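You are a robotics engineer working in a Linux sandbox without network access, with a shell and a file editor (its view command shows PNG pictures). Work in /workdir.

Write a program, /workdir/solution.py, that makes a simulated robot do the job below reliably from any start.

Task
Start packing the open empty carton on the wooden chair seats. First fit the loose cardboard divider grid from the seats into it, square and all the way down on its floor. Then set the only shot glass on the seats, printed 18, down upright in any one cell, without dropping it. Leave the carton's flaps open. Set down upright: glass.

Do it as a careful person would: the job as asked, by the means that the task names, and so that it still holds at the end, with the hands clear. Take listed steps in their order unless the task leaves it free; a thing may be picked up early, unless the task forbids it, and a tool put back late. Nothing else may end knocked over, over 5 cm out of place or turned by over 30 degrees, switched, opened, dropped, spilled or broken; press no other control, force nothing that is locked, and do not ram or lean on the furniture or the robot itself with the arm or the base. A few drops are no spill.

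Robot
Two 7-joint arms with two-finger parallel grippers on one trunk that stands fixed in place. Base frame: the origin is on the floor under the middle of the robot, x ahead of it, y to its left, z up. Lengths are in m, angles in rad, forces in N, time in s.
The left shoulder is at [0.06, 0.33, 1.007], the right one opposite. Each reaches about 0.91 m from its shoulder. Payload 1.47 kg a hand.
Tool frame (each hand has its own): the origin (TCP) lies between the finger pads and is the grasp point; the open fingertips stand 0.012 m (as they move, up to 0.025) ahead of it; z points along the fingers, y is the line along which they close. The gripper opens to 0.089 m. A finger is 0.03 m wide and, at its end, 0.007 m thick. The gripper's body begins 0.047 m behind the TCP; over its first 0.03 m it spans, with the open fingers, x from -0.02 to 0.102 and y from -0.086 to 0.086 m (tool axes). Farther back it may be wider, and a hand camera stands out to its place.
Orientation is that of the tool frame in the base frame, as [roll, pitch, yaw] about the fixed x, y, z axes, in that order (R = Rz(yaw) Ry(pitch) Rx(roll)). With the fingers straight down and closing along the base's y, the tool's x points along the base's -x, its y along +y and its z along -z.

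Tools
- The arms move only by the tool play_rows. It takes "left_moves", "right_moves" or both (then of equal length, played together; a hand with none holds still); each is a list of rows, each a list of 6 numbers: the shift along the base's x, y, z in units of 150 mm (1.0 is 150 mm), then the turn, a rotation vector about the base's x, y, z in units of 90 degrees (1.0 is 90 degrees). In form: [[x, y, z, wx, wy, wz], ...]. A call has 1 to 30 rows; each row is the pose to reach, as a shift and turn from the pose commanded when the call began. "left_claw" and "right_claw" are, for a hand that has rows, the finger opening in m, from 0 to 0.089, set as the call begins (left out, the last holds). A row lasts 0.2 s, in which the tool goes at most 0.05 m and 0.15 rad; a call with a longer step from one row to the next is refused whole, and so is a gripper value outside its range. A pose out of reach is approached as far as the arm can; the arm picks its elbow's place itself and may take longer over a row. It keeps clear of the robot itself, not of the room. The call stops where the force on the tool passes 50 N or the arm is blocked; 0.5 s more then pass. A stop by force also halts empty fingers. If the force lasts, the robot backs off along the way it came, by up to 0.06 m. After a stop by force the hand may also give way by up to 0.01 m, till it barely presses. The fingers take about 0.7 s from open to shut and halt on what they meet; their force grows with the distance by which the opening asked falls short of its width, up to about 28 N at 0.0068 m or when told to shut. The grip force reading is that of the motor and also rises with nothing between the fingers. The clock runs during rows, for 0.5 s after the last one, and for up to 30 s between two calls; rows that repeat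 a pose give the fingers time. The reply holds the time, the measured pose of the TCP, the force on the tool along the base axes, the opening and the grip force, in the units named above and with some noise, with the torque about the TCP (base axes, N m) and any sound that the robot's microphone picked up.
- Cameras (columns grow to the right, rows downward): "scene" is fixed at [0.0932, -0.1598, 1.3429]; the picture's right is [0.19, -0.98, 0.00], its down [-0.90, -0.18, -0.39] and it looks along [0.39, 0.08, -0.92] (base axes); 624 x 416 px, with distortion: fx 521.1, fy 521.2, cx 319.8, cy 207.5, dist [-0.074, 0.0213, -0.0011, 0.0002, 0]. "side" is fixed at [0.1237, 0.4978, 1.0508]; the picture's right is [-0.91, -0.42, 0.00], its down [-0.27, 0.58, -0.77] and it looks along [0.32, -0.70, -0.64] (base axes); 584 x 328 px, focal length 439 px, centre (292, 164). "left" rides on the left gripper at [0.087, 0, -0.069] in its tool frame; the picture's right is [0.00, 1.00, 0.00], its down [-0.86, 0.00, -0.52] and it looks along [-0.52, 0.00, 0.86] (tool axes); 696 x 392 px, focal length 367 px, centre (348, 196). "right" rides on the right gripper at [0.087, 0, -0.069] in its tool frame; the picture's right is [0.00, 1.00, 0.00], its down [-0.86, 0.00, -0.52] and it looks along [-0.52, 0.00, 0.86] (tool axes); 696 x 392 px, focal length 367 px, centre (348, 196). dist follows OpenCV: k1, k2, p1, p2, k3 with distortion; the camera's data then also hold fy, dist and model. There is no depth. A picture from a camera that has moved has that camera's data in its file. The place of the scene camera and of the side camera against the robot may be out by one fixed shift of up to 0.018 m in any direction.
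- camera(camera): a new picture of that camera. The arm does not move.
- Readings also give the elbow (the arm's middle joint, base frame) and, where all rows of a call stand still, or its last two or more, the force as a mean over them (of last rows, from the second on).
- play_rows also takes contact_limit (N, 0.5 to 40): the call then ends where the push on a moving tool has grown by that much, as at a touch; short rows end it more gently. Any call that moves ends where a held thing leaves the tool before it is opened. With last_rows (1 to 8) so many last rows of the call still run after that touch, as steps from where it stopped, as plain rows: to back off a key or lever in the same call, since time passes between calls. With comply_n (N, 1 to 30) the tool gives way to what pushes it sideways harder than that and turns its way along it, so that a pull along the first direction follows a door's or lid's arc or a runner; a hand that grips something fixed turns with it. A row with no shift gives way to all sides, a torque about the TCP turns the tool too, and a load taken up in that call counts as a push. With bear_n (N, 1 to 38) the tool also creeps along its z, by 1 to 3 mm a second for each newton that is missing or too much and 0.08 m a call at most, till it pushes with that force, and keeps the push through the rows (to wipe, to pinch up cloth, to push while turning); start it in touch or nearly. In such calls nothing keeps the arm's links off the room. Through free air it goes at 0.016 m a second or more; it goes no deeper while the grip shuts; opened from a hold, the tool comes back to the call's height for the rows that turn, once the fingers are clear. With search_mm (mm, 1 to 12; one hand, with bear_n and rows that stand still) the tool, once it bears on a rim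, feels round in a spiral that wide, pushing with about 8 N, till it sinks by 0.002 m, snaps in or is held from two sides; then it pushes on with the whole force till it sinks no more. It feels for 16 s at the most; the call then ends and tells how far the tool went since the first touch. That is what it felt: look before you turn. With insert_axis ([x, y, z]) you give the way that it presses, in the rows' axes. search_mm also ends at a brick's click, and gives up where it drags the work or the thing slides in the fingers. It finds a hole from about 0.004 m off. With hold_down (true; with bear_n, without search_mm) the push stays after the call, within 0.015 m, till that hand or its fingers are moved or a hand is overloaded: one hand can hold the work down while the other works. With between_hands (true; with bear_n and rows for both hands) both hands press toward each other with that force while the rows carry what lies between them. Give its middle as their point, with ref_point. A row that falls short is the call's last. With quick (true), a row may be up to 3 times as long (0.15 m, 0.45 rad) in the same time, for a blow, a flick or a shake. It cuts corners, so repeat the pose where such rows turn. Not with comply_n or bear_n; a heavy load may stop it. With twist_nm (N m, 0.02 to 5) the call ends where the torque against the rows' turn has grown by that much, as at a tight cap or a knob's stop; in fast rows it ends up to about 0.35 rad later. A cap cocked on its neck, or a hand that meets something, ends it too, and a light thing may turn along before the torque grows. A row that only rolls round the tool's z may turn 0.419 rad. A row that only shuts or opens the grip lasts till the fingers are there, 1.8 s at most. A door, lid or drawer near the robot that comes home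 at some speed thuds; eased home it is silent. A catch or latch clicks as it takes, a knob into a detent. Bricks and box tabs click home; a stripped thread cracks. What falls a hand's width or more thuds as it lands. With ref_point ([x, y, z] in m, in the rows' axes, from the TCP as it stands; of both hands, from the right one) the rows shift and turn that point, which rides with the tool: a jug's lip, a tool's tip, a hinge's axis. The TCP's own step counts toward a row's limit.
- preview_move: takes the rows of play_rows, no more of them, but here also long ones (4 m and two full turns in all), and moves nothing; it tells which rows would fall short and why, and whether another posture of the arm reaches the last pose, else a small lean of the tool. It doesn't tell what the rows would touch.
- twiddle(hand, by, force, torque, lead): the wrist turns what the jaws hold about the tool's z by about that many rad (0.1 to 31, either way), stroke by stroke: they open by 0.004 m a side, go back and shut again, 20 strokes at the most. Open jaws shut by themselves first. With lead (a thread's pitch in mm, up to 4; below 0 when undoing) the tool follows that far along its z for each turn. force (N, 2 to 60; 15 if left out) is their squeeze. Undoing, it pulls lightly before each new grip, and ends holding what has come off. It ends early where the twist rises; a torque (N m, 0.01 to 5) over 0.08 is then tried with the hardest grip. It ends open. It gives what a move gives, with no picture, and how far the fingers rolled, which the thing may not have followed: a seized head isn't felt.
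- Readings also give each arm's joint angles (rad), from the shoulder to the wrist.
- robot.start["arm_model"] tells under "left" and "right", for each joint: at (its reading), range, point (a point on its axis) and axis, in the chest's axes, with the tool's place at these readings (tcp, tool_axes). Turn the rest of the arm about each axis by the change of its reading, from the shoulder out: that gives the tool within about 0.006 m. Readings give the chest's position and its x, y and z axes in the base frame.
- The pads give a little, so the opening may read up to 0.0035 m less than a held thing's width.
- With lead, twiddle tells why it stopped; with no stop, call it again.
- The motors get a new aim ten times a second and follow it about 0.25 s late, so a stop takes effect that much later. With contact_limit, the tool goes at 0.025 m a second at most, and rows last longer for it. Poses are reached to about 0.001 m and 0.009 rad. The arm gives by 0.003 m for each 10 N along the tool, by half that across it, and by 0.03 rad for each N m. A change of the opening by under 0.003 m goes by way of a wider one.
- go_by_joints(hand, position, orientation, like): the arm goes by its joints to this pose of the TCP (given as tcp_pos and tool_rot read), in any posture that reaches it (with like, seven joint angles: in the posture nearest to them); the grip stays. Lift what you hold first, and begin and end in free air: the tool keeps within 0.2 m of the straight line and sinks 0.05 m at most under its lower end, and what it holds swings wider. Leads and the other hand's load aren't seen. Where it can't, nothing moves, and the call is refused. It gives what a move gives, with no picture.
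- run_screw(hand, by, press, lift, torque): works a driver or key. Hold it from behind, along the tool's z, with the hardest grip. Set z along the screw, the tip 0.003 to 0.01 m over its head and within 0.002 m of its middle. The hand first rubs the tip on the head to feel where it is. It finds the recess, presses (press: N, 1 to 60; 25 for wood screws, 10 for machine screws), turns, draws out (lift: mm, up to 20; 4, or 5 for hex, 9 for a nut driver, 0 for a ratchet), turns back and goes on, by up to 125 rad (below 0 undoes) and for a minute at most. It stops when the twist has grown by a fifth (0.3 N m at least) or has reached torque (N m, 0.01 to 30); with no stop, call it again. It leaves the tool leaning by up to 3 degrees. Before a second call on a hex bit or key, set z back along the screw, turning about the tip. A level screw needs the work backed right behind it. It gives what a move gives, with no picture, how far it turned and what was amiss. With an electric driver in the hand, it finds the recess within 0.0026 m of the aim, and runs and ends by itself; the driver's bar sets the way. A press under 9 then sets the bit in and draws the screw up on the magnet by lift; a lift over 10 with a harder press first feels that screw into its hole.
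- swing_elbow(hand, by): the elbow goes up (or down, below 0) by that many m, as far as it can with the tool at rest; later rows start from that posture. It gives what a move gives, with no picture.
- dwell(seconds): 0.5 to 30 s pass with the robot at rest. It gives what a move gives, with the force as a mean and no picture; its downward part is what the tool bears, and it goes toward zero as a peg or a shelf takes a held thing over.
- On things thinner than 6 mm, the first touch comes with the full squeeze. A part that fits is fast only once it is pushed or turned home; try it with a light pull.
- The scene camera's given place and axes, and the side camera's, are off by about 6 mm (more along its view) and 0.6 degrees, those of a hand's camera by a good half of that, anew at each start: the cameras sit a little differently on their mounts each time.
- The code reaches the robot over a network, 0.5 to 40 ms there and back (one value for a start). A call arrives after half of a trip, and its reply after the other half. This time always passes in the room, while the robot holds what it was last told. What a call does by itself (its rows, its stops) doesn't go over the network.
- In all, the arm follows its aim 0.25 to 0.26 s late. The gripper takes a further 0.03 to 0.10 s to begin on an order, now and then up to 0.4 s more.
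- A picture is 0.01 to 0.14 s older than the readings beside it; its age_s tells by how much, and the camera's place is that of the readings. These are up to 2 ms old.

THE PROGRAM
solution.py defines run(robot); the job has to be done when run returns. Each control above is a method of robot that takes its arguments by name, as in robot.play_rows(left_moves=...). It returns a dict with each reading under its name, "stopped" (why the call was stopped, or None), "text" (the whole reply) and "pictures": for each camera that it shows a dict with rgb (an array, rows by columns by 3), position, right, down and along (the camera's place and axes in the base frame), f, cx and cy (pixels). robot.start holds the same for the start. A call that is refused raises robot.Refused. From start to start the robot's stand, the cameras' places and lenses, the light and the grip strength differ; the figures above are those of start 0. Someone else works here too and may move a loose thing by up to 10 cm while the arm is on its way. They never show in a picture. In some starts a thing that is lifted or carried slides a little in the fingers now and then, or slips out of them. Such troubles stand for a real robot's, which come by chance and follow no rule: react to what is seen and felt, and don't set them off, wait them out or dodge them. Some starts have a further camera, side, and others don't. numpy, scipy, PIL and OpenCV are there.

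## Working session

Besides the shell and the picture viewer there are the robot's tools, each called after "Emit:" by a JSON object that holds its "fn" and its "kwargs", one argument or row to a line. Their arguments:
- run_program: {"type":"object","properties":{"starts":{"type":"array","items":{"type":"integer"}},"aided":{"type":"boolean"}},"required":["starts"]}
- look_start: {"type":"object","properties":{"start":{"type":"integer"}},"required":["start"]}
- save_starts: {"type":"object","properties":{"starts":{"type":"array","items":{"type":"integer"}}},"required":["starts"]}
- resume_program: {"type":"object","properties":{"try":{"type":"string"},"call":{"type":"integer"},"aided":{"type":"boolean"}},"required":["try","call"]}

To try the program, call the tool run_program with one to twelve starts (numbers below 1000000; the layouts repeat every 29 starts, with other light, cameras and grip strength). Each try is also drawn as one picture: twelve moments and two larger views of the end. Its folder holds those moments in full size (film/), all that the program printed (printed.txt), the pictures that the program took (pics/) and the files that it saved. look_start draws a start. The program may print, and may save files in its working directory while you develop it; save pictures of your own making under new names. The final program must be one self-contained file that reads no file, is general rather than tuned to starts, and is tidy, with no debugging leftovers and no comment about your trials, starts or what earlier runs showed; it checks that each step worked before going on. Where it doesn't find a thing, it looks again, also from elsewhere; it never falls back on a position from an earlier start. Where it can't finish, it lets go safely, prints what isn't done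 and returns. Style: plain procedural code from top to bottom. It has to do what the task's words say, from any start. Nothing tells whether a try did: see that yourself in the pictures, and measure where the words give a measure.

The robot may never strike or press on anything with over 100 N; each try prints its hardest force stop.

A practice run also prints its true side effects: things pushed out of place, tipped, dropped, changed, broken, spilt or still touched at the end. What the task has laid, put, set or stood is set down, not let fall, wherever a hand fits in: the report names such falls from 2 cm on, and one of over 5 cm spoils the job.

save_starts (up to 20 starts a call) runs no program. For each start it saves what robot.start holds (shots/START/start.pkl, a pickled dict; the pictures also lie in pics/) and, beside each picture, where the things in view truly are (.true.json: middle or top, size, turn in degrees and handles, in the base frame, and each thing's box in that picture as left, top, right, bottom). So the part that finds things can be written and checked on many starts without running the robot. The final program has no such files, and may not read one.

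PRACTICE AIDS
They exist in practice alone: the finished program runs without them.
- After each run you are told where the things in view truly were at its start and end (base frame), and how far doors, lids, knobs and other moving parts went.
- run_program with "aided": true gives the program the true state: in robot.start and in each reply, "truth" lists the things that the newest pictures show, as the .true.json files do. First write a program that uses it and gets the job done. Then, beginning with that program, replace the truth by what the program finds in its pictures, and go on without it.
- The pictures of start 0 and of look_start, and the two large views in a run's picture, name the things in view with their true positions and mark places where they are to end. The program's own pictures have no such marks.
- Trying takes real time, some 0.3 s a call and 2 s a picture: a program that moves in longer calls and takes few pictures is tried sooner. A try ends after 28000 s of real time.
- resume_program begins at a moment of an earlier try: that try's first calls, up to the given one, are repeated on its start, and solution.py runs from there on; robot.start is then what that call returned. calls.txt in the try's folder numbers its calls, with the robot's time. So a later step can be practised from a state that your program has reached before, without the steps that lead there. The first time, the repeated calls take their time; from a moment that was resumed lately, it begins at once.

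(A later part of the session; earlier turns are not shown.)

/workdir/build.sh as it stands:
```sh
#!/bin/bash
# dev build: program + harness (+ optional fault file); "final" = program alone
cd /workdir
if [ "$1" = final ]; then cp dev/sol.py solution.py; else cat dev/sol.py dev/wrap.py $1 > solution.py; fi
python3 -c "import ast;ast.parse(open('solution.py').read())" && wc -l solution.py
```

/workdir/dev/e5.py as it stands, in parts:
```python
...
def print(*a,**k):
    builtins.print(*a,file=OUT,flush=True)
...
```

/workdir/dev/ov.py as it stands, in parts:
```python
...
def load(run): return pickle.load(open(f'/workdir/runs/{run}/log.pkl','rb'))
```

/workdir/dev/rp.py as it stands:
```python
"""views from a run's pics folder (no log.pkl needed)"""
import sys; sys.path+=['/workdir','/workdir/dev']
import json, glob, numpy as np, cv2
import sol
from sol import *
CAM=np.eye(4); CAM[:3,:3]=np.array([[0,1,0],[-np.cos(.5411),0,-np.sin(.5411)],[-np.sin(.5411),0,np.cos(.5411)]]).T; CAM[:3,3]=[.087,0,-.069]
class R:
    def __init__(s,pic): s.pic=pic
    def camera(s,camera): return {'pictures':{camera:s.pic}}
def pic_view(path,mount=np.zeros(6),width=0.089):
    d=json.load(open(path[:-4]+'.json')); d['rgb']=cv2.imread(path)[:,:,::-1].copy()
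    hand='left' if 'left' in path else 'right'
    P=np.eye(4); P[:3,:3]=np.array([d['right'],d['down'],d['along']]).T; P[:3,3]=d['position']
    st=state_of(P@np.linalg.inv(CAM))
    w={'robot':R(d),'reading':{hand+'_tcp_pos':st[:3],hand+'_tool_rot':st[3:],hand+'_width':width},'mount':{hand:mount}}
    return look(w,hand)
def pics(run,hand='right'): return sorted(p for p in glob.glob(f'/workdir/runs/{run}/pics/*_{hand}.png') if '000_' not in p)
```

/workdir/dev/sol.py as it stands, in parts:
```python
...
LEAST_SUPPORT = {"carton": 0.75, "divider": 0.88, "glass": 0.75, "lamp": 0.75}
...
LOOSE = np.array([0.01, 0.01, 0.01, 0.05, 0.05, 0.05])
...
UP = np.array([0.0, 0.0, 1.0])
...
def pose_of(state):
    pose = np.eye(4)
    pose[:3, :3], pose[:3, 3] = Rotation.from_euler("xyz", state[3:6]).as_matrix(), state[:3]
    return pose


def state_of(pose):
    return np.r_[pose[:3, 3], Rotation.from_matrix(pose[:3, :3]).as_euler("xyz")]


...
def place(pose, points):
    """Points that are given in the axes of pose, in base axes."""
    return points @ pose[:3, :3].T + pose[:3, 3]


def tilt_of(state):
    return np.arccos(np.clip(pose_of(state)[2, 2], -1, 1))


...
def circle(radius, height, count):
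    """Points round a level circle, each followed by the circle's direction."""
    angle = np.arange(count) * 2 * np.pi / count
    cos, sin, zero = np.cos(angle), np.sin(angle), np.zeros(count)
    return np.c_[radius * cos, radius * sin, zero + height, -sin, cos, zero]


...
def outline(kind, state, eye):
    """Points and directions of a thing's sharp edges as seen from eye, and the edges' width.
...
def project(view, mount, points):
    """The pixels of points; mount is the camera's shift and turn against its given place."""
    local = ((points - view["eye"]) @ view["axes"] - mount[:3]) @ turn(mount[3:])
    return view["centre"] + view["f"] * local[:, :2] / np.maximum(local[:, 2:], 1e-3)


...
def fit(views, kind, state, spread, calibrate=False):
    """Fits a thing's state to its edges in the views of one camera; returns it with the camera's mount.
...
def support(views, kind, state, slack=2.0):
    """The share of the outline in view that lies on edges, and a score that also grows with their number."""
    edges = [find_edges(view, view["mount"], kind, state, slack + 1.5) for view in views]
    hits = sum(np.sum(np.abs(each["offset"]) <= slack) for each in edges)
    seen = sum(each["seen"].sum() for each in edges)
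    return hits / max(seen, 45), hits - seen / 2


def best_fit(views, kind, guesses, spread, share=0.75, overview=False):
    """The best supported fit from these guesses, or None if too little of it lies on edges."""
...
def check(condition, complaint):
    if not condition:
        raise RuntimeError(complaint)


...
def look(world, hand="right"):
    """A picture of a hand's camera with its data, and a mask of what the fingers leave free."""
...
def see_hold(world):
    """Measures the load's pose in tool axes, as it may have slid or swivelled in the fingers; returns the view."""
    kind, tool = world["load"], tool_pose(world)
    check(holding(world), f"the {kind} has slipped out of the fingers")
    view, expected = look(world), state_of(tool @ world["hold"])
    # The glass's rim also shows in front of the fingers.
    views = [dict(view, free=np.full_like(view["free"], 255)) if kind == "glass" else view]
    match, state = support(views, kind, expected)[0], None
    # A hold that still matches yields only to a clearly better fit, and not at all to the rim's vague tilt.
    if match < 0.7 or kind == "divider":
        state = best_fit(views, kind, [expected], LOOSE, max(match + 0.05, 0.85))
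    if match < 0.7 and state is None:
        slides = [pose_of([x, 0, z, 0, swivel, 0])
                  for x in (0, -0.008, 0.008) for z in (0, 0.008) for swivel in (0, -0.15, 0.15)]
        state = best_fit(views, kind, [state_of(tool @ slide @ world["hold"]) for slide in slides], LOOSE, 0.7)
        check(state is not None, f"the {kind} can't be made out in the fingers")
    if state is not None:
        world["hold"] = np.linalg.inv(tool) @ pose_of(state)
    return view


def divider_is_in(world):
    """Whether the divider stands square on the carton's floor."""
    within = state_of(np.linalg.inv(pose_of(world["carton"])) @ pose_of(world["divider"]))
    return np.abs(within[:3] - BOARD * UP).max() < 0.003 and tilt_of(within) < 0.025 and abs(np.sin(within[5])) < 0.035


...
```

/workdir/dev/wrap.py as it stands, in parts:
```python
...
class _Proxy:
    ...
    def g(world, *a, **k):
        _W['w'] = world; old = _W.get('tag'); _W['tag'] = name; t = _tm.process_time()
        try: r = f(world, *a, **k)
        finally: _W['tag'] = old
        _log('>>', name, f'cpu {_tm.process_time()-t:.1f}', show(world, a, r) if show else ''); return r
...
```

```bash
cd /workdir && grep -n "see_hold\|lower_\|plan\|TRUTH\|!!\|fit glass" runs/022_start2741/trace.txt | cut -c1-170 | sed -n 8,70p
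```

```text
53:    TRUTH divider ([0.507, -0.217, 0.451], 179.0, 0)
55:    TRUTH divider ([0.509, -0.216, 0.54], 179.0, 0)
56:  pic 13 right see_hold
58:>> see_hold cpu 0.3 ('hold', [-0.7, 54.8, -61.7, 2.9, -4.5, 1572.3], 'world', [508.7, -216.2, 512.2, 4.9, -6.1, -10.3])
60:    TRUTH divider ([0.448, 0.068, 0.541], 180.0, 0)
65:    TRUTH divider ([0.451, 0.072, 0.507], 180.0, 10)
66:  pic 15 right see_hold
68:>> see_hold cpu 0.3 ('hold', [-0.7, 54.8, -61.7, 2.9, -4.5, 1572.3], 'world', [448.0, 67.6, 479.9, -135.6, 97.3, -2.8])
70:    TRUTH divider ([0.45, 0.072, 0.481], 179.0, 10)
72:    TRUTH divider ([0.455, 0.077, 0.479], 179.0, 10)
73:    TRUTH carton ([0.452, 0.072, 0.416], 180.0, 0)
75:    TRUTH divider ([0.454, 0.076, 0.471], -180.0, 0)
76:    TRUTH carton ([0.454, 0.075, 0.416], 180.0, 0)
78:    TRUTH divider ([0.454, 0.075, 0.413], -180.0, 0)
79:  pic 16 right see_hold
81:>> see_hold cpu 0.3 ('hold', [-0.7, 54.8, -61.7, 2.9, -4.5, 1572.3], 'world', [453.7, 74.4, 384.9, 4.9, 1.1, 1.7])
83:>> lower_divider cpu 0.7 True
100:   fit glass ok [369.8, -369.6, 382.4, 0.0, 0.0, 0.0] [1.0, 60.0]
105:>> plan cpu 3.9 [[369.8, -369.6, 589.5, 3141.6, 0.0, 1570.8], [369.8, -369.6, 459.0, 3141.6, 0.0, 1570.8]]
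110:   fit glass ok [369.7, -370.7, 382.4, 0.0, 0.0, 0.0] [1.0, 30.0]
113:   fit glass ok [369.3, -370.6, 382.4, 0.0, 0.0, 0.0] [1.0, 30.0]
115:    TRUTH glass ([0.37, -0.371, 0.413], -180.0, 0)
118:    TRUTH glass ([0.37, -0.372, 0.422], -180.0, 0)
120:    TRUTH glass ([0.371, -0.368, 0.442], -180.0, 0)
122:    TRUTH glass ([0.369, -0.37, 0.544], -180.0, 1)
123:  pic 24 right see_hold
124:   fit glass NO [367.9, -371.5, 512.9, -11.5, 11.6, -1.9] [0.83, 20.0]
125:   fit glass ok [368.1, -376.3, 510.0, -41.9, -10.8, -1.3] [0.93, 26.0]
126:>> see_hold cpu 2.3 ('hold', [6.4, -0.4, -79.3, -45.9, -16.4, 1569.3], 'world', [368.1, -376.3, 510.0, -41.9, -10.8, -1.3])
128:    TRUTH glass ([0.428, 0.079, 0.549], 180.0, 3)
133:    TRUTH glass ([0.427, 0.083, 0.489], 180.0, 3)
134:  pic 26 right see_hold
135:>> see_hold cpu 0.0 ('hold', [6.4, -0.4, -79.3, -45.9, -16.4, 1569.3], 'world', [426.2, 78.1, 455.1, -0.9, 4.3, -5.1])
138:    TRUTH glass ([0.427, 0.082, 0.471], 180.0, 4)
139:>> lower_glass cpu 0.2 False
142:    TRUTH glass ([0.427, 0.082, 0.549], 180.0, 3)
144:    TRUTH glass ([0.429, 0.079, 0.55], 180.0, 3)
146:  pic 28 right see_hold
147:>> see_hold cpu 0.0 ('hold', [6.4, -0.4, -79.3, -45.9, -16.4, 1569.3], 'world', [428.2, 73.6, 516.2, -3.9, -3.7, -3.4])
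149:    TRUTH glass ([0.427, 0.081, 0.546], 180.0, 3)
154:    TRUTH glass ([0.427, 0.082, 0.49], 180.0, 3)
155:  pic 30 right see_hold
156:>> see_hold cpu 0.0 ('hold', [6.4, -0.4, -79.3, -45.9, -16.4, 1569.3], 'world', [426.1, 76.7, 456.2, 4.1, 1.3, -4.2])
159:    TRUTH glass ([0.428, 0.081, 0.471], 180.0, 4)
160:>> lower_glass cpu 0.3 False
163:    TRUTH glass ([0.427, 0.08, 0.547], 180.0, 4)
165:    TRUTH glass ([0.428, 0.081, 0.547], 180.0, 3)
167:  pic 32 right see_hold
168:>> see_hold cpu 0.0 ('hold', [6.4, -0.4, -79.3, -45.9, -16.4, 1569.3], 'world', [427.0, 75.8, 512.6, -5.9, -3.7, -3.4])
170:    TRUTH glass ([0.427, 0.081, 0.547], 180.0, 3)
175:    TRUTH glass ([0.427, 0.081, 0.49], 180.0, 4)
176:  pic 34 right see_hold
177:>> see_hold cpu 0.0 ('hold', [6.4, -0.4, -79.3, -45.9, -16.4, 1569.3], 'world', [426.2, 75.9, 455.8, 5.1, 3.3, -3.1])
180:    TRUTH glass ([0.428, 0.082, 0.471], 180.0, 4)
181:>> lower_glass cpu 0.2 False
184:    TRUTH glass ([0.427, 0.08, 0.547], 180.0, 4)
186:    TRUTH glass ([0.428, 0.08, 0.546], -180.0, 3)
189:    TRUTH glass ([0.37, -0.368, 0.543], -180.0, 1)
191:    TRUTH glass ([0.369, -0.37, 0.443], -180.0, 0)
193:    TRUTH glass ([0.369, -0.369, 0.422], -180.0, 1)
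195:    TRUTH glass ([0.369, -0.371, 0.414], 180.0, 2)
197:    TRUTH glass ([0.369, -0.37, 0.413], -179.0, 0)
214:   fit glass ok [368.0, -369.9, 382.4, 0.0, 0.0, 0.0] [1.0, 60.0]
```

```bash
cd /workdir/dev && cat > r5.py <<'E'
from r1 import *
import pickle, os
rows=[]; ims=[]
for f in sorted(glob.glob('/workdir/runs/01[2-9]*/log.pkl')+glob.glob('/workdir/runs/02*/log.pkl')):
    L=pickle.load(open(f,'rb')); first=True
    for i,r in enumerate(L):
        w=r['world']
        if w.get('load')!='glass': first=True; continue
        if r['cam']!='right' or r['tag']!='see_hold' or not first: continue
        first=False
        v=look({'robot':R(r['pic']),'reading':r['state'],'mount':w['mount']}); v=dict(v,free=np.full_like(v['free'],255))
        e=state_of(pose_of(v['hand'])@w['hold']); rows.append((f.split('/')[3],i,v,e,r['truth'].get('glass')))
pickle.dump([(a,b,dict(v,image=v['image'].astype(np.uint8)),e,t) for a,b,v,e,t in rows],open('gl.pkl','wb'))
def err(s,t): return np.round((place(pose_of(s),UP*.031)-t[0])*1e3,1)
for name,i,v,e,t in rows:
    a=fit([v],'glass',e,LOOSE[:3])[0]; b=fit([v],'glass',e,LOOSE)[0]
    print(name[:3]+name[9:],f"exp {support([v],'glass',e)[0]:.2f}",err(e,t),f"| shift {support([v],'glass',a)[0]:.2f}",err(a,t),f"| all {support([v],'glass',b)[0]:.2f}",err(b,t),np.degrees(tilt_of(b)).round(1),'true tilt',t[2])
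im=[]
for name,i,v,e,t in rows[-4:]:
    I=v['image'].astype(np.uint8)[:,:,::-1].copy()
    I=cv2.resize(I[100:392,150:550],None,fx=1.6,fy=1.6)
    for p in project(v,v['mount'],outline('glass',e,v['eye'])[0][::2]): cv2.circle(I,tuple(((p-[150,100]+.5)*1.6-.5).round().astype(int).tolist()),1,(0,255,0),-1)
    im.append(I)
cv2.imwrite('/tmp/g.png',np.vstack([np.hstack(im[:2]),np.hstack(im[2:])]))
E
python3 r5.py
```

```text
01217 exp 0.63 [1.  2.2 0. ] | shift 0.98 [ 0.3 -0.5  0. ] | all 0.98 [ 0.2 -1.  -0.3] 0.4 true tilt 0
01217 exp 0.88 [-0.1 -0.   0.2] | shift 0.98 [-0.5 -0.8 -0.1] | all 0.95 [-0.7 -0.8 -0.3] 0.3 true tilt 0
01218 exp 0.72 [ 0.5 -0.6 -0.9] | shift 0.93 [-0.5 -0.8 -0.4] | all 0.85 [-0.2 -3.1 -1.6] 0.7 true tilt 0
01218 exp 0.80 [0.7 1.5 2. ] | shift 0.88 [0.5 2.3 1.8] | all 0.85 [-1.3 -1.2 -0.6] 1.1 true tilt 0
01219 exp 0.95 [ 0.3 -0.8  0.4] | shift 0.98 [ 0.5 -0.4  0.2] | all 0.95 [ 0.5 -1.  -0.2] 0.7 true tilt 0
01220 exp 0.95 [-0.4  0.4  0.8] | shift 0.95 [-0.2  0.3  0.8] | all 0.97 [-0.1 -0.3  0.5] 0.7 true tilt 0
01222 exp 0.98 [ 0.5 -0.7 -0.4] | shift 0.98 [ 0.5 -0.5 -0.3] | all 1.00 [ 0.5 -1.2 -0.8] 1.0 true tilt 0
01323 exp 0.53 [0.9 7.2 2.7] | shift 0.72 [-0.3  7.7  5.4] | all 0.83 [-0.5 -0.5 -0.4] 0.3 true tilt 0
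01329 exp 0.93 [-0.6  0.2  0.4] | shift 0.93 [-1.2  1.3  1.1] | all 0.95 [ 0.7 -2.8 -1.1] 1.4 true tilt 0
01332 exp 0.82 [0.5 0.7 0.4] | shift 0.78 [-0.1 -2.  -1. ] | all 0.78 [ 0.5 -4.8 -2.4] 0.6 true tilt 1
01335 exp 0.73 [ 0.6 -0.3  0. ] | shift 0.92 [-0.4  1.1  1.4] | all 0.95 [-0.6 -0.9 -0. ] 1.1 true tilt 0
01530 exp 0.72 [-0.2  0.1 -0.6] | shift 0.97 [ 0.6 -0.4  0.4] | all 1.00 [ 0.7 -0.9  0.1] 0.5 true tilt 0
01533 exp 0.93 [ 0.3  0.1 -0.2] | shift 0.97 [0.6 0.5 0.6] | all 0.97 [ 0.8 -0.3  0. ] 0.3 true tilt 0
01537 exp 0.87 [ 0.5 -0.8 -1.5] | shift 0.95 [ 0.5  0.4 -0.3] | all 0.88 [ 0.6 -1.8 -1.8] 1.7 true tilt 0
016101 exp 0.62 [-0.6  0.4 -0.8] | shift 0.90 [0.  1.  0.8] | all 0.95 [-0.1 -0.9 -0.4] 1.2 true tilt 0
016271828 exp 0.75 [ 0.5 -1.1 -0.9] | shift 0.85 [-0.3 -1.4 -0.8] | all 0.90 [-0.7 -6.1 -4.1] 3.0 true tilt 0
01631415 exp 0.88 [-0.9  0.6  0.7] | shift 0.92 [-0.6  1.1  1.6] | all 0.92 [-0.4  0.3  1.1] 1.0 true tilt 0
016420911 exp 0.73 [ 1.1 -0.5 -0.9] | shift 0.93 [0.  0.1 0.5] | all 0.95 [-0. -2. -1.] 1.5 true tilt 0
0165207 exp 0.72 [-0.3 -0.3  0.1] | shift 0.95 [1.  0.4 0.8] | all 0.90 [ 0.4 -4.8 -2.9] 3.1 true tilt 0
016777001 exp 0.85 [ 0.  -0.9 -0.5] | shift 0.92 [0.4 0.1 0.7] | all 0.92 [-0.7 -3.9 -2.4] 2.6 true tilt 0
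01681344 exp 0.77 [0.1 0.1 0.2] | shift 0.85 [-0.3  0.4  1.5] | all 0.83 [-0.3  1.5  2.2] 0.6 true tilt 0
016999983 exp 0.73 [ 0.6 -0.6 -0.9] | shift 0.90 [-0.2 -0.1 -0. ] | all 0.95 [-0.5 -4.4 -3. ] 2.5 true tilt 0
01733 exp 0.72 [ 0.6 -1.2 -0.5] | shift 0.97 [-0.2 -0.2  0.7] | all 0.87 [-0.8 -5.7 -3.5] 3.5 true tilt 1
01737 exp 0.68 [-0.2 -0.5 -2.1] | shift 0.98 [-0.1  0.3 -0.4] | all 0.97 [ 0.2 -1.5 -1.3] 1.1 true tilt 0
01738 exp 0.70 [ 0.5 -1.  -2.2] | shift 0.92 [ 0.9 -0.4 -0.5] | all 0.87 [1.2 0.5 0.2] 0.6 true tilt 0
01739 exp 0.57 [-0.2  0.4  0.4] | shift 0.95 [-0.5 -0.1  1. ] | all 0.82 [-1.  -4.5 -2.3] 2.5 true tilt 0
0202741 exp 0.88 [-0.1 -1.7 -0.3] | shift 0.88 [0.2 0.5 0.9] | all 0.88 [-0.8 -5.3 -3.4] 3.1 true tilt 0
02048611 exp 0.72 [ 0.5 -1.7 -0.2] | shift 0.93 [-0.2  0.2  0.8] | all 0.90 [-0.5 -3.  -0.7] 1.3 true tilt 0
02148611 exp 0.88 [-0.4 -1.  -0.5] | shift 0.93 [-0.6  0.2  0.5] | all 0.78 [-0.6 -2.1 -1.2] 1.8 true tilt 0
0222741 exp 0.67 [-1.   0.6  0.1] | shift 0.92 [-0.5  0.1  0.8] | all 0.83 [-0.8 -1.1 -0.2] 0.9 true tilt 1
0222741 exp 0.87 [-0.   0.2 -0. ] | shift 0.85 [-0.4  0.1  0.1] | all 0.88 [-1.2 -4.9 -3.6] 2.2 true tilt 1
```

View /tmp/g.png

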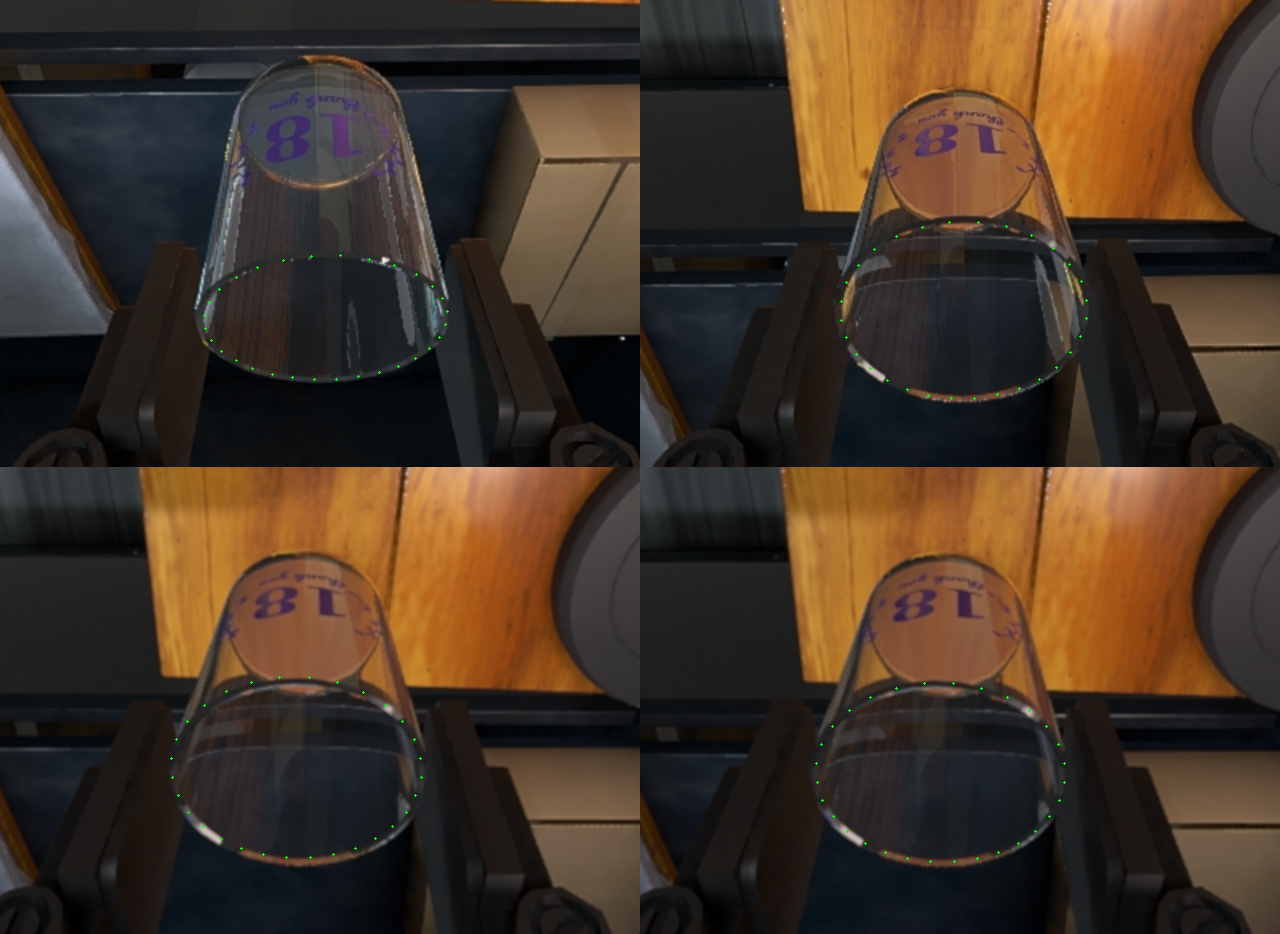

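```bash
cd /workdir/dev && cat > r6.py <<'E'
from r1 import *
import pickle, os
def err(s,t): return np.linalg.norm((place(pose_of(s),UP*.031)-t[0])[:2])*1e3
out={k:[] for k in 'AB'}; 
for f in sorted(glob.glob('/workdir/runs/01[2-9]*/log.pkl')+glob.glob('/workdir/runs/02*/log.pkl')):
    L=pickle.load(open(f,'rb')); H=None; s=''
    for i,r in enumerate(L):
        w=r['world']
        if w.get('load')!='glass': H=None; continue
        if r['cam']!='right' or r['tag']!='see_hold': continue
        v=look({'robot':R(r['pic']),'reading':r['state'],'mount':w['mount']}); v=[dict(v,free=np.full_like(v['free'],255))]
        if H is None: H={k:w['hold'] for k in 'AB'}; s+=' ||'
        T=pose_of(v[0]['hand']); t=r['truth']['glass']
        for k in 'AB':
            e=state_of(T@H[k]); m=support(v,'glass',e)[0]; st=None; tag='k'
            if k=='B' or m<0.7:
                st=best_fit(v,'glass',[e],LOOSE[:3],max(m+0.05,0.75)); tag='s' if st is not None else 'k' if m>=0.7 else 'F'
            if st is not None: H[k]=np.linalg.inv(T)@pose_of(st); e=st
            out[k].append(err(e,t)); s+=f" {tag}{err(e,t):.1f}" if k=='A' else f"/{tag}{err(e,t):.1f}"
    if s: print(f.split('/')[3].replace('_start',':'),s)
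for k in 'AB': print(k,np.percentile(out[k],[50,80,90,95]))
E
python3 r6.py
```

```text
012:17  || s0.6/s0.6 || k0.1/s0.9 k0.2/k1.0 k0.9/k1.6 k0.9/k1.6 k0.6/k1.4
012:18  || k0.8/s0.9 || k1.6/s2.3 k1.6/k2.2 s1.8/k2.7 k1.6/s1.7 k1.1/k1.2
012:19  || k0.8/k0.8 k0.9/s0.1 k1.0/k0.4 k0.5/k1.0 k0.6/k0.4
012:20  || k0.6/k0.6 k0.7/k0.7 k0.5/k0.5 k0.8/k0.8 k1.2/k1.2
012:22  || k0.9/k0.9 k1.0/s1.2 k1.3/k1.3 k1.2/s1.4 k1.1/k1.2 k1.3/k1.4 k1.5/k1.6
013:23  || F7.3/F7.3 s5.2/s5.2 k5.4/k5.4 s0.9/s0.9
013:29  || k0.6/k0.6 k1.0/k1.0 k1.0/s1.7 k0.8/k1.9
013:32  || k0.9/k0.9 k1.0/s0.9 k0.9/s0.9 k0.9/s1.2
013:35  || k0.7/s1.1 k1.1/k1.0 s1.3/k1.5 k0.3/k0.7
015:30  || k0.2/s0.7 k1.1/k1.1 k0.5/k0.5 k0.9/k0.9
015:33  || k0.3/k0.3 k0.6/k0.6 k0.5/s0.6 k0.7/k0.5
015:37  || k1.0/s0.6 k1.0/k0.7 k0.8/k0.7 k0.9/k0.4
016:101  || s1.0/s1.0 k0.5/s0.1 k1.1/s0.7 k0.8/s0.6
016:271828  || k1.2/s1.5 k1.6/k1.6 k2.0/k2.1 k1.1/k1.4
016:31415  || k1.1/k1.1 k0.8/s1.1 k0.2/s0.8 k0.9/s0.5
016:420911  || k1.2/s0.1 k1.4/k0.4 k1.1/k0.2 k0.7/k0.9
016:5207  || k0.4/s1.1 k0.8/s0.3 k1.0/k0.2 k1.1/k0.3
016:777001  || k0.9/s0.4 k1.2/k0.6 k1.6/k1.1 k1.0/s0.6
016:81344  || k0.1/s0.5 k0.2/k0.6 s1.2/k1.0 k0.8/k0.4
016:999983  || k0.8/s0.2 k0.9/k0.3 k0.9/k0.5 k1.5/k0.6
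017:33  || k1.3/s0.3 k1.8/k0.8 k1.2/k0.1 k0.8/k0.6
017:37  || s0.3/s0.3 k0.3/k0.3 k0.8/k0.8 k0.9/k0.9
017:38  || k1.1/s1.0 k1.9/k1.5 s0.9/k0.7 k1.0/k0.7
017:39  || s0.5/s0.5 k0.4/k0.4 k0.6/k0.6 k0.7/s0.6
020:2741  || k1.7/k1.7 k2.3/s0.7 k2.3/k0.5 k2.3/k0.1
020:48611  || k1.8/s0.3 k1.5/k0.7 k1.6/k0.6 k1.5/k0.8
021:48611  || k1.1/s0.6 k1.4/k0.5 k1.1/k0.3 k1.5/k0.4
022:2741  || s0.5/s0.5 k0.2/k0.2 k0.3/k0.3 k0.4/k0.4 k0.4/k0.4 k0.3/k0.3 || k0.2/k0.2 k0.6/k0.6 k0.1/k0.1 k0.6/k0.6
A [0.9104 1.3324 1.6366 1.9932]
B [0.6813 1.1796 1.6055 2.0204]
```

```bash
cd /workdir && python3 - <<'E'
s=open('dev/sol.py').read()
a=s.index("    # The glass's rim also shows in front of the fingers.\n"); b=s.index("def divider_is_in")
s=s[:a]+'''    views, spread = [view], LOOSE
    if kind == "glass":
        # Its rim also shows in front of the fingers, but tells its tilt poorly, so a mere shift is tried first.
        views, spread = [dict(view, free=np.full_like(view["free"], 255))], LOOSE[:3]
    # A hold that still matches yields only to a clearly better fit.
    match = support(views, kind, expected)[0]
    state = best_fit(views, kind, [expected], spread, max(match + 0.05, LEAST_SUPPORT[kind]))
    if state is None and match > 0.7:
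        return view
    if state is None:
        slides = [pose_of([x, 0, z, 0, swivel, 0])
                  for x in (0, -0.008, 0.008) for z in (0, 0.008) for swivel in (0, -0.15, 0.15)]
        state = best_fit(views, kind, [state_of(tool @ slide @ world["hold"]) for slide in slides], LOOSE, 0.7)
    check(state is not None, f"the {kind} can't be made out in the fingers")
    world["hold"] = np.linalg.inv(tool) @ pose_of(state)
    return view


'''+s[b:]
open('dev/sol.py','w').write(s)
E
awk 'length>120' dev/sol.py; cp dev/sol.py dev/sol_v5.py; ./build.sh
```

```text
1020 solution.py
```

Emit:
{"fn": "run_program", "kwargs": {
  "starts": [3001,3002,3003,3004,3005,3006,3007,3008,3009,3010,3011,3012],
  "aided": true
}}

```text
start 3001: the program ran to its end; ended at 208 s after 96 calls; force stops 0; side effects: none; picture: runs/023_start3001/film.png
truly, at the start (base frame, m): divider middle [0.5, -0.19, 0.41], turned 180.0 degrees; carton A top [0.5, 0.07, 0.385], turned 180.0 degrees; glass middle [0.42, -0.37, 0.413], turned 180.0 degrees; ring light head middle [0.602, -0.385, 0.813], turned to 0.0 degrees (shut -55.0, open 8.0); carton a near dust flap middle [0.382, 0.07, 0.468], turned to 112.0 degrees (shut 0.0, open 125.0); carton a narrow flap middle [0.5, 0.184, 0.463], turned to 160.0 degrees (shut 0.0, open 170.0); carton a wide flap middle [0.5, -0.061, 0.469], turned to 160.4 degrees (shut 0.0, open 170.0); carton a far dust flap middle [0.618, 0.07, 0.468], turned to 112.0 degrees (shut 0.0, open 125.0); carton middle [0.5, 0.07, 0.416], turned 180.0 degrees; ring light middle [0.628, -0.359, 0.556], turned 180.0 degrees; left wooden chair middle [0.628, 0.134, 0.495], turned 178.0 degrees; right wooden chair middle [0.61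, -0.289, 0.495], turned 178.0 degrees; small flat carton middle [0.494, -0.671, 0.739], turned 179.0 degrees; thick white card pack middle [0.482, -0.671, 0.77], turned 178.0 degrees; small flat carton middle [0.492, -0.671, 0.754], turned 178.0 degrees; small flat carton middle [0.492, -0.671, 0.719], turned 179.0 degrees
truly, at the end (base frame, m): divider middle [0.505, 0.074, 0.413], turned -180.0 degrees; carton A top [0.505, 0.075, 0.385], turned -180.0 degrees; glass middle [0.477, 0.073, 0.416], turned 180.0 degrees; carton a wide flap middle [0.505, -0.055, 0.469], turned to 160.5 degrees (shut 0.0, open 170.0); ring light head middle [0.602, -0.385, 0.813], turned to 0.1 degrees (shut -55.0, open 8.0); carton a near dust flap middle [0.387, 0.075, 0.468], turned to 112.0 degrees (shut 0.0, open 125.0); glass middle [0.595, 0.6, 0.781], turned -85.0 degrees; ring light middle [0.628, -0.359, 0.556], turned 180.0 degrees; ring light power button middle [0.584, -0.372, 0.406], slid to -0.0 (shut 0.0, open 0.002); right wooden chair middle [0.61, -0.289, 0.495], turned 178.0 degrees; carton a narrow flap middle [0.505, 0.19, 0.463], turned to 160.0 degrees (shut 0.0, open 170.0)
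truly, parts that move: ring light head turns from -55 (shut) to 8 (open) degrees: 0 at the start, 0 to 0.1 on the way, 0.1 at the end; carton a near dust flap turns from 0 (shut) to 125 (open) degrees: 112 at the start, 112 to 112 on the way, 112 at the end; carton a narrow flap turns from 0 (shut) to 170 (open) degrees: 160 at the start, 160 to 160 on the way, 160 at the end; carton a wide flap turns from 0 (shut) to 170 (open) degrees: 160.4 at the start, 160.4 to 160.5 on the way, 160.5 at the end; carton a far dust flap turns from 0 (shut) to 125 (open) degrees: 112 at the start, 112 to 112 on the way, 112 at the end; second cabinet door turns from 0 (shut) to 92 (open) degrees: 89.8 at the start, 89.8 to 89.8 on the way, 89.8 at the end; ring light power button slides from 0 (shut) to 2 (open) mm: -0 at the start, -0 to -0 on the way, -0 at the end; bottom cabinet door turns from 0 (shut) to 92 (open) degrees: -0 at the start, -0 to -0 on the way, -0 at the end
Done: the divider is on the carton's floor, the glass stands in a cell and the flaps are open.

start 3002: the program ran to its end; ended at 237 s after 114 calls; force stops 0; side effects: none; picture: runs/023_start3002/film.png
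truly, at the start (base frame, m): divider middle [0.45, -0.19, 0.41], turned 180.0 degrees; carton A top [0.45, 0.07, 0.385], turned 180.0 degrees; glass middle [0.37, -0.37, 0.413], turned 180.0 degrees; carton a far dust flap middle [0.568, 0.07, 0.468], turned to 112.0 degrees (shut 0.0, open 125.0); left wooden chair middle [0.578, 0.134, 0.495], turned 178.0 degrees; ring light head middle [0.552, -0.385, 0.813], turned to 0.0 degrees (shut -55.0, open 8.0); ring light middle [0.578, -0.358, 0.556], turned 180.0 degrees; right wooden chair middle [0.56, -0.289, 0.495], turned 178.0 degrees; ring light power button middle [0.534, -0.372, 0.406], slid to -0.0 (shut 0.0, open 0.002); carton a narrow flap middle [0.45, 0.184, 0.463], turned to 160.0 degrees (shut 0.0, open 170.0); carton a wide flap middle [0.45, -0.061, 0.469], turned to 160.4 degrees (shut 0.0, open 170.0); smallest bag pack middle [0.633, 0.275, 0.438]; short bag pack middle [0.62, 0.27, 0.422], turned -94.0 degrees; carton middle [0.45, 0.07, 0.416], turned 180.0 degrees; medium bag pack middle [0.61, 0.267, 0.406], turned -88.0 degrees; long bag pack middle [0.606, 0.265, 0.39], turned -92.0 degrees
truly, at the end (base frame, m): divider middle [0.454, 0.074, 0.413], turned 180.0 degrees; carton A top [0.454, 0.074, 0.385], turned 180.0 degrees; glass middle [0.427, 0.075, 0.416], turned 156.0 degrees; ring light head middle [0.552, -0.385, 0.813], turned to 0.1 degrees (shut -55.0, open 8.0); carton a wide flap middle [0.454, -0.056, 0.469], turned to 160.5 degrees (shut 0.0, open 170.0); carton a near dust flap middle [0.336, 0.075, 0.468], turned to 112.0 degrees (shut 0.0, open 125.0); ring light middle [0.578, -0.358, 0.556], turned 180.0 degrees; right wooden chair middle [0.56, -0.289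, 0.495], turned 178.0 degrees; ring light power button middle [0.534, -0.372, 0.406], slid to -0.0 (shut 0.0, open 0.002); glass middle [0.615, 0.6, 0.781], turned -73.0 degrees; carton middle [0.454, 0.074, 0.416], turned 180.0 degrees; carton a narrow flap middle [0.455, 0.189, 0.463], turned to 160.0 degrees (shut 0.0, open 170.0); glass middle [0.685, 0.595, 0.781], turned -87.0 degrees; carton a far dust flap middle [0.573, 0.074, 0.468], turned to 112.0 degrees (shut 0.0, open 125.0)
truly, parts that move: carton a far dust flap turns from 0 (shut) to 125 (open) degrees: 112 at the start, 112 to 112 on the way, 112 at the end; ring light head turns from -55 (shut) to 8 (open) degrees: 0 at the start, 0 to 0.1 on the way, 0.1 at the end; ring light power button slides from 0 (shut) to 2 (open) mm: -0 at the start, -0 to -0 on the way, -0 at the end; carton a narrow flap turns from 0 (shut) to 170 (open) degrees: 160 at the start, 160 to 160 on the way, 160 at the end; carton a wide flap turns from 0 (shut) to 170 (open) degrees: 160.4 at the start, 160.4 to 160.5 on the way, 160.5 at the end; carton a near dust flap turns from 0 (shut) to 125 (open) degrees: 112 at the start, 112 to 112 on the way, 112 at the end; second cabinet door turns from 0 (shut) to 92 (open) degrees: 89.8 at the start, 89.8 to 89.8 on the way, 89.8 at the end; bottom cabinet door turns from 0 (shut) to 92 (open) degrees: -0 at the start, -0 to -0 on the way, -0 at the end
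Trouble: the glass is no longer where it was.
Done: the divider is on the carton's floor, the glass stands in a cell and the flaps are open.

start 3003: the program ran to its end; ended at 293 s after 141 calls; force stops 0; side effects: none; picture: runs/023_start3003/film.png
truly, at the start (base frame, m): divider middle [0.5, -0.24, 0.41], turned 180.0 degrees; carton A top [0.5, 0.02, 0.385], turned 180.0 degrees; glass middle [0.42, -0.42, 0.413], turned 180.0 degrees; carton a far dust flap middle [0.618, 0.02, 0.468], turned to 112.0 degrees (shut 0.0, open 125.0); left wooden chair middle [0.628, 0.084, 0.495], turned 178.0 degrees; carton a narrow flap middle [0.5, 0.134, 0.463], turned to 160.0 degrees (shut 0.0, open 170.0); carton a wide flap middle [0.5, -0.111, 0.469], turned to 160.4 degrees (shut 0.0, open 170.0); carton middle [0.5, 0.02, 0.416], turned 180.0 degrees; ring light head middle [0.602, -0.435, 0.813], turned to 0.0 degrees (shut -55.0, open 8.0); carton a near dust flap middle [0.382, 0.02, 0.468], turned to 112.0 degrees (shut 0.0, open 125.0); ring light middle [0.628, -0.409, 0.556], turned 180.0 degrees; smallest bag pack middle [0.683, 0.225, 0.438]; ring light power button middle [0.584, -0.422, 0.406], slid to -0.0 (shut 0.0, open 0.002); short bag pack middle [0.67, 0.22, 0.422], turned -94.0 degrees; medium bag pack middle [0.66, 0.217, 0.406], turned -88.0 degrees; second cabinet door middle [0.265, -0.718, 0.637], turned to 89.8 degrees (shut 0.0, open 92.0)
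truly, at the end (base frame, m): divider middle [0.505, 0.025, 0.413], turned -180.0 degrees; carton A top [0.505, 0.025, 0.385], turned 180.0 degrees; glass middle [0.477, 0.024, 0.416], turned 174.0 degrees; carton a wide flap middle [0.505, -0.105, 0.469], turned to 160.5 degrees (shut 0.0, open 170.0); carton a near dust flap middle [0.387, 0.025, 0.468], turned to 112.0 degrees (shut 0.0, open 125.0); glass middle [0.595, 0.55, 0.781], turned -85.0 degrees; ring light head middle [0.602, -0.435, 0.813], turned to 0.0 degrees (shut -55.0, open 8.0); carton middle [0.505, 0.025, 0.416], turned 180.0 degrees; right wooden chair middle [0.61, -0.339, 0.495], turned 178.0 degrees; ring light power button middle [0.584, -0.422, 0.406], slid to -0.0 (shut 0.0, open 0.002); ring light middle [0.628, -0.409, 0.556], turned 180.0 degrees; carton a far dust flap middle [0.623, 0.025, 0.468], turned to 112.0 degrees (shut 0.0, open 125.0)
truly, parts that move: carton a far dust flap turns from 0 (shut) to 125 (open) degrees: 112 at the start, 112 to 112 on the way, 112 at the end; carton a narrow flap turns from 0 (shut) to 170 (open) degrees: 160 at the start, 160 to 160 on the way, 160 at the end; carton a wide flap turns from 0 (shut) to 170 (open) degrees: 160.4 at the start, 160.4 to 160.5 on the way, 160.5 at the end; ring light head turns from -55 (shut) to 8 (open) degrees: 0 at the start, 0 to 0 on the way, 0 at the end; carton a near dust flap turns from 0 (shut) to 125 (open) degrees: 112 at the start, 112 to 112 on the way, 112 at the end; ring light power button slides from 0 (shut) to 2 (open) mm: -0 at the start, -0 to -0 on the way, -0 at the end; second cabinet door turns from 0 (shut) to 92 (open) degrees: 89.8 at the start, 89.8 to 89.8 on the way, 89.8 at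 the end; bottom cabinet door turns from 0 (shut) to 92 (open) degrees: -0 at the start, -0 to -0 on the way, -0 at the end
Trouble: the glass is no longer where it was.
Trouble: the fingers met something on their way down to the glass.
Done: the divider is on the carton's floor, the glass stands in a cell and the flaps are open.

start 3004: the program ran to its end; ended at 239 s after 114 calls; force stops 0; side effects: none; picture: runs/023_start3004/film.png
truly, at the start (base frame, m): divider middle [0.5, -0.19, 0.41], turned 180.0 degrees; carton A top [0.5, 0.07, 0.385], turned 180.0 degrees; glass middle [0.42, -0.37, 0.413], turned 180.0 degrees; ring light head middle [0.602, -0.385, 0.813], turned to 0.0 degrees (shut -55.0, open 8.0); carton a far dust flap middle [0.618, 0.07, 0.468], turned to 112.0 degrees (shut 0.0, open 125.0); carton a wide flap middle [0.5, -0.061, 0.469], turned to 160.4 degrees (shut 0.0, open 170.0); carton a near dust flap middle [0.382, 0.07, 0.468], turned to 112.0 degrees (shut 0.0, open 125.0); carton a narrow flap middle [0.5, 0.184, 0.463], turned to 160.0 degrees (shut 0.0, open 170.0); carton middle [0.5, 0.07, 0.416], turned 180.0 degrees; left wooden chair middle [0.628, 0.134, 0.495], turned 178.0 degrees; ring light middle [0.628, -0.359, 0.556], turned 180.0 degrees; right wooden chair middle [0.61, -0.289, 0.495], turned 178.0 degrees; ring light power button middle [0.584, -0.372, 0.406], slid to -0.0 (shut 0.0, open 0.002); small flat carton middle [0.491, -0.672, 0.71], turned 178.0 degrees; small flat carton middle [0.492, -0.671, 0.719], turned 179.0 degrees; small flat carton middle [0.493, -0.673, 0.715], turned 179.0 degrees
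truly, at the end (base frame, m): divider middle [0.506, 0.074, 0.413], turned 180.0 degrees; carton A top [0.506, 0.075, 0.385], turned 180.0 degrees; glass middle [0.478, 0.075, 0.416], turned -180.0 degrees; carton a wide flap middle [0.505, -0.056, 0.469], turned to 160.5 degrees (shut 0.0, open 170.0); ring light head middle [0.602, -0.385, 0.813], turned to 0.0 degrees (shut -55.0, open 8.0); carton a near dust flap middle [0.388, 0.075, 0.468], turned to 112.0 degrees (shut 0.0, open 125.0); glass middle [0.595, 0.6, 0.781], turned -85.0 degrees; ring light middle [0.628, -0.359, 0.556], turned 180.0 degrees; ring light power button middle [0.584, -0.372, 0.406], slid to -0.0 (shut 0.0, open 0.002); right wooden chair middle [0.61, -0.289, 0.495], turned 178.0 degrees; carton a narrow flap middle [0.506, 0.189, 0.463], turned to 160.0 degrees (shut 0.0, open 170.0)
truly, parts that move: ring light head turns from -55 (shut) to 8 (open) degrees: 0 at the start, 0 to 0 on the way, 0 at the end; carton a far dust flap turns from 0 (shut) to 125 (open) degrees: 112 at the start, 112 to 112 on the way, 112 at the end; carton a wide flap turns from 0 (shut) to 170 (open) degrees: 160.4 at the start, 160.4 to 160.5 on the way, 160.5 at the end; carton a near dust flap turns from 0 (shut) to 125 (open) degrees: 112 at the start, 112 to 112 on the way, 112 at the end; carton a narrow flap turns from 0 (shut) to 170 (open) degrees: 160 at the start, 160 to 160 on the way, 160 at the end; ring light power button slides from 0 (shut) to 2 (open) mm: -0 at the start, -0 to -0 on the way, -0 at the end; second cabinet door turns from 0 (shut) to 92 (open) degrees: 89.8 at the start, 89.8 to 89.8 on the way, 89.8 at the end; bottom cabinet door turns from 0 (shut) to 92 (open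) degrees: -0 at the start, -0 to -0 on the way, -0 at the end
Trouble: the divider is no longer where it was.
Done: the divider is on the carton's floor, the glass stands in a cell and the flaps are open.

start 3005: the program ran to its end; ended at 235 s after 114 calls; force stops 0; side effects: none; picture: runs/023_start3005/film.png
truly, at the start (base frame, m): divider middle [0.45, -0.19, 0.41], turned 180.0 degrees; carton A top [0.45, 0.07, 0.385], turned 180.0 degrees; glass middle [0.37, -0.37, 0.413], turned 180.0 degrees; carton a far dust flap middle [0.568, 0.07, 0.468], turned to 112.0 degrees (shut 0.0, open 125.0); carton a wide flap middle [0.45, -0.061, 0.469], turned to 160.4 degrees (shut 0.0, open 170.0); carton a narrow flap middle [0.45, 0.184, 0.463], turned to 160.0 degrees (shut 0.0, open 170.0); ring light head middle [0.552, -0.385, 0.813], turned to 0.0 degrees (shut -55.0, open 8.0); ring light middle [0.578, -0.358, 0.556], turned 180.0 degrees; carton a near dust flap middle [0.332, 0.07, 0.468], turned to 112.0 degrees (shut 0.0, open 125.0); ring light power button middle [0.534, -0.372, 0.406], slid to -0.0 (shut 0.0, open 0.002); right wooden chair middle [0.56, -0.289, 0.495], turned 178.0 degrees; left wooden chair middle [0.578, 0.134, 0.495], turned 178.0 degrees; carton middle [0.45, 0.07, 0.416], turned 180.0 degrees; smallest bag pack middle [0.633, 0.275, 0.438]; short bag pack middle [0.62, 0.27, 0.422], turned -94.0 degrees; medium bag pack middle [0.61, 0.267, 0.406], turned -88.0 degrees
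truly, at the end (base frame, m): divider middle [0.455, 0.076, 0.413], turned 180.0 degrees; carton A top [0.455, 0.076, 0.385], turned 180.0 degrees; glass middle [0.428, 0.076, 0.416], turned -179.0 degrees; ring light head middle [0.552, -0.385, 0.813], turned to 0.1 degrees (shut -55.0, open 8.0); carton a wide flap middle [0.455, -0.054, 0.469], turned to 160.5 degrees (shut 0.0, open 170.0); ring light middle [0.578, -0.358, 0.556], turned 180.0 degrees; right wooden chair middle [0.56, -0.289, 0.495], turned 178.0 degrees; carton a near dust flap middle [0.336, 0.076, 0.468], turned to 112.0 degrees (shut 0.0, open 125.0); ring light power button middle [0.534, -0.372, 0.406], slid to -0.0 (shut 0.0, open 0.002); glass middle [0.615, 0.6, 0.781], turned -73.0 degrees; carton middle [0.455, 0.076, 0.416], turned 180.0 degrees; carton a narrow flap middle [0.455, 0.191, 0.463], turned to 160.0 degrees (shut 0.0, open 170.0); carton a far dust flap middle [0.573, 0.076, 0.468], turned to 112.0 degrees (shut 0.0, open 125.0)
truly, parts that move: carton a far dust flap turns from 0 (shut) to 125 (open) degrees: 112 at the start, 112 to 112 on the way, 112 at the end; carton a wide flap turns from 0 (shut) to 170 (open) degrees: 160.4 at the start, 160.4 to 160.5 on the way, 160.5 at the end; carton a narrow flap turns from 0 (shut) to 170 (open) degrees: 160 at the start, 160 to 160 on the way, 160 at the end; ring light head turns from -55 (shut) to 8 (open) degrees: 0 at the start, 0 to 0.1 on the way, 0.1 at the end; carton a near dust flap turns from 0 (shut) to 125 (open) degrees: 112 at the start, 112 to 112 on the way, 112 at the end; ring light power button slides from 0 (shut) to 2 (open) mm: -0 at the start, -0 to -0 on the way, -0 at the end; second cabinet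 door turns from 0 (shut) to 92 (open) degrees: 89.8 at the start, 89.8 to 89.8 on the way, 89.8 at the end; bottom cabinet door turns from 0 (shut) to 92 (open) degrees: -0 at the start, -0 to -0 on the way, -0 at the end
Trouble: the divider is no longer where it was.
Done: the divider is on the carton's floor, the glass stands in a cell and the flaps are open.

start 3006: the program ran to its end; ended at 247 s after 114 calls; force stops 0; side effects: none; picture: runs/023_start3006/film.png
truly, at the start (base frame, m): divider middle [0.5, -0.24, 0.41], turned 180.0 degrees; carton A top [0.5, 0.02, 0.385], turned 180.0 degrees; glass middle [0.42, -0.42, 0.413], turned 180.0 degrees; carton a far dust flap middle [0.618, 0.02, 0.468], turned to 112.0 degrees (shut 0.0, open 125.0); left wooden chair middle [0.628, 0.084, 0.495], turned 178.0 degrees; carton a narrow flap middle [0.5, 0.134, 0.463], turned to 160.0 degrees (shut 0.0, open 170.0); carton a wide flap middle [0.5, -0.111, 0.469], turned to 160.4 degrees (shut 0.0, open 170.0); carton middle [0.5, 0.02, 0.416], turned 180.0 degrees; ring light head middle [0.602, -0.435, 0.813], turned to 0.0 degrees (shut -55.0, open 8.0); carton a near dust flap middle [0.382, 0.02, 0.468], turned to 112.0 degrees (shut 0.0, open 125.0); ring light middle [0.628, -0.409, 0.556], turned 180.0 degrees; ring light power button middle [0.584, -0.422, 0.406], slid to -0.0 (shut 0.0, open 0.002); smallest bag pack middle [0.683, 0.225, 0.438]; short bag pack middle [0.67, 0.22, 0.422], turned -94.0 degrees; medium bag pack middle [0.66, 0.217, 0.406], turned -88.0 degrees; long bag pack middle [0.656, 0.215, 0.39], turned -92.0 degrees
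truly, at the end (base frame, m): divider middle [0.505, 0.025, 0.413], turned 180.0 degrees; carton A top [0.505, 0.025, 0.385], turned -180.0 degrees; glass middle [0.478, 0.026, 0.416], turned 180.0 degrees; carton a wide flap middle [0.505, -0.105, 0.469], turned to 160.5 degrees (shut 0.0, open 170.0); carton a near dust flap middle [0.386, 0.025, 0.468], turned to 112.0 degrees (shut 0.0, open 125.0); glass middle [0.595, 0.55, 0.781], turned -85.0 degrees; ring light head middle [0.602, -0.435, 0.813], turned to 0.0 degrees (shut -55.0, open 8.0); carton middle [0.505, 0.025, 0.416], turned -180.0 degrees; right wooden chair middle [0.61, -0.339, 0.495], turned 178.0 degrees; ring light power button middle [0.584, -0.422, 0.406], slid to -0.0 (shut 0.0, open 0.002); ring light middle [0.628, -0.409, 0.556], turned 180.0 degrees; carton a far dust flap middle [0.623, 0.026, 0.468], turned to 112.0 degrees (shut 0.0, open 125.0)
truly, parts that move: carton a far dust flap turns from 0 (shut) to 125 (open) degrees: 112 at the start, 112 to 112 on the way, 112 at the end; carton a narrow flap turns from 0 (shut) to 170 (open) degrees: 160 at the start, 160 to 160 on the way, 160 at the end; carton a wide flap turns from 0 (shut) to 170 (open) degrees: 160.4 at the start, 160.4 to 160.5 on the way, 160.5 at the end; ring light head turns from -55 (shut) to 8 (open) degrees: 0 at the start, 0 to 0 on the way, 0 at the end; carton a near dust flap turns from 0 (shut) to 125 (open) degrees: 112 at the start, 112 to 112 on the way, 112 at the end; ring light power button slides from 0 (shut) to 2 (open) mm: -0 at the start, -0 to -0 on the way, -0 at the end; second cabinet door turns from 0 (shut) to 92 (open) degrees: 89.8 at the start, 89.8 to 89.8 on the way, 89.8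 at the end; bottom cabinet door turns from 0 (shut) to 92 (open) degrees: -0 at the start, -0 to -0 on the way, -0 at the end
Trouble: the divider is no longer where it was.
Done: the divider is on the carton's floor, the glass stands in a cell and the flaps are open.

start 3007: the program ran to its end; ended at 210 s after 96 calls; force stops 0; side effects: none; picture: runs/023_start3007/film.png
truly, at the start (base frame, m): divider middle [0.5, -0.19, 0.41], turned 180.0 degrees; carton A top [0.5, 0.07, 0.385], turned 180.0 degrees; glass middle [0.42, -0.37, 0.413], turned 180.0 degrees; carton a narrow flap middle [0.5, 0.184, 0.463], turned to 160.0 degrees (shut 0.0, open 170.0); ring light head middle [0.602, -0.385, 0.813], turned to 0.0 degrees (shut -55.0, open 8.0); carton a far dust flap middle [0.618, 0.07, 0.468], turned to 112.0 degrees (shut 0.0, open 125.0); carton a near dust flap middle [0.382, 0.07, 0.468], turned to 112.0 degrees (shut 0.0, open 125.0); carton middle [0.5, 0.07, 0.416], turned 180.0 degrees; left wooden chair middle [0.628, 0.134, 0.495], turned 178.0 degrees; carton a wide flap middle [0.5, -0.061, 0.469], turned to 160.4 degrees (shut 0.0, open 170.0); ring light middle [0.628, -0.359, 0.556], turned 180.0 degrees; smallest bag pack middle [0.683, 0.275, 0.438]; short bag pack middle [0.67, 0.27, 0.422], turned -94.0 degrees; medium bag pack middle [0.66, 0.267, 0.406], turned -88.0 degrees; long bag pack middle [0.656, 0.265, 0.39], turned -92.0 degrees; small flat carton middle [0.491, -0.672, 0.71], turned 178.0 degrees
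truly, at the end (base frame, m): divider middle [0.505, 0.074, 0.413], turned 179.0 degrees; carton A top [0.505, 0.074, 0.385], turned 180.0 degrees; glass middle [0.477, 0.074, 0.416], turned 179.0 degrees; carton a wide flap middle [0.505, -0.056, 0.469], turned to 160.5 degrees (shut 0.0, open 170.0); ring light head middle [0.602, -0.385, 0.813], turned to 0.1 degrees (shut -55.0, open 8.0); carton a near dust flap middle [0.387, 0.075, 0.468], turned to 112.0 degrees (shut 0.0, open 125.0); glass middle [0.595, 0.6, 0.781], turned -85.0 degrees; ring light middle [0.628, -0.359, 0.556], turned 180.0 degrees; ring light power button middle [0.584, -0.372, 0.406], slid to -0.0 (shut 0.0, open 0.002); right wooden chair middle [0.61, -0.289, 0.495], turned 178.0 degrees; carton a narrow flap middle [0.505, 0.189, 0.463], turned to 160.0 degrees (shut 0.0, open 170.0); carton middle [0.505, 0.074, 0.416], turned 180.0 degrees
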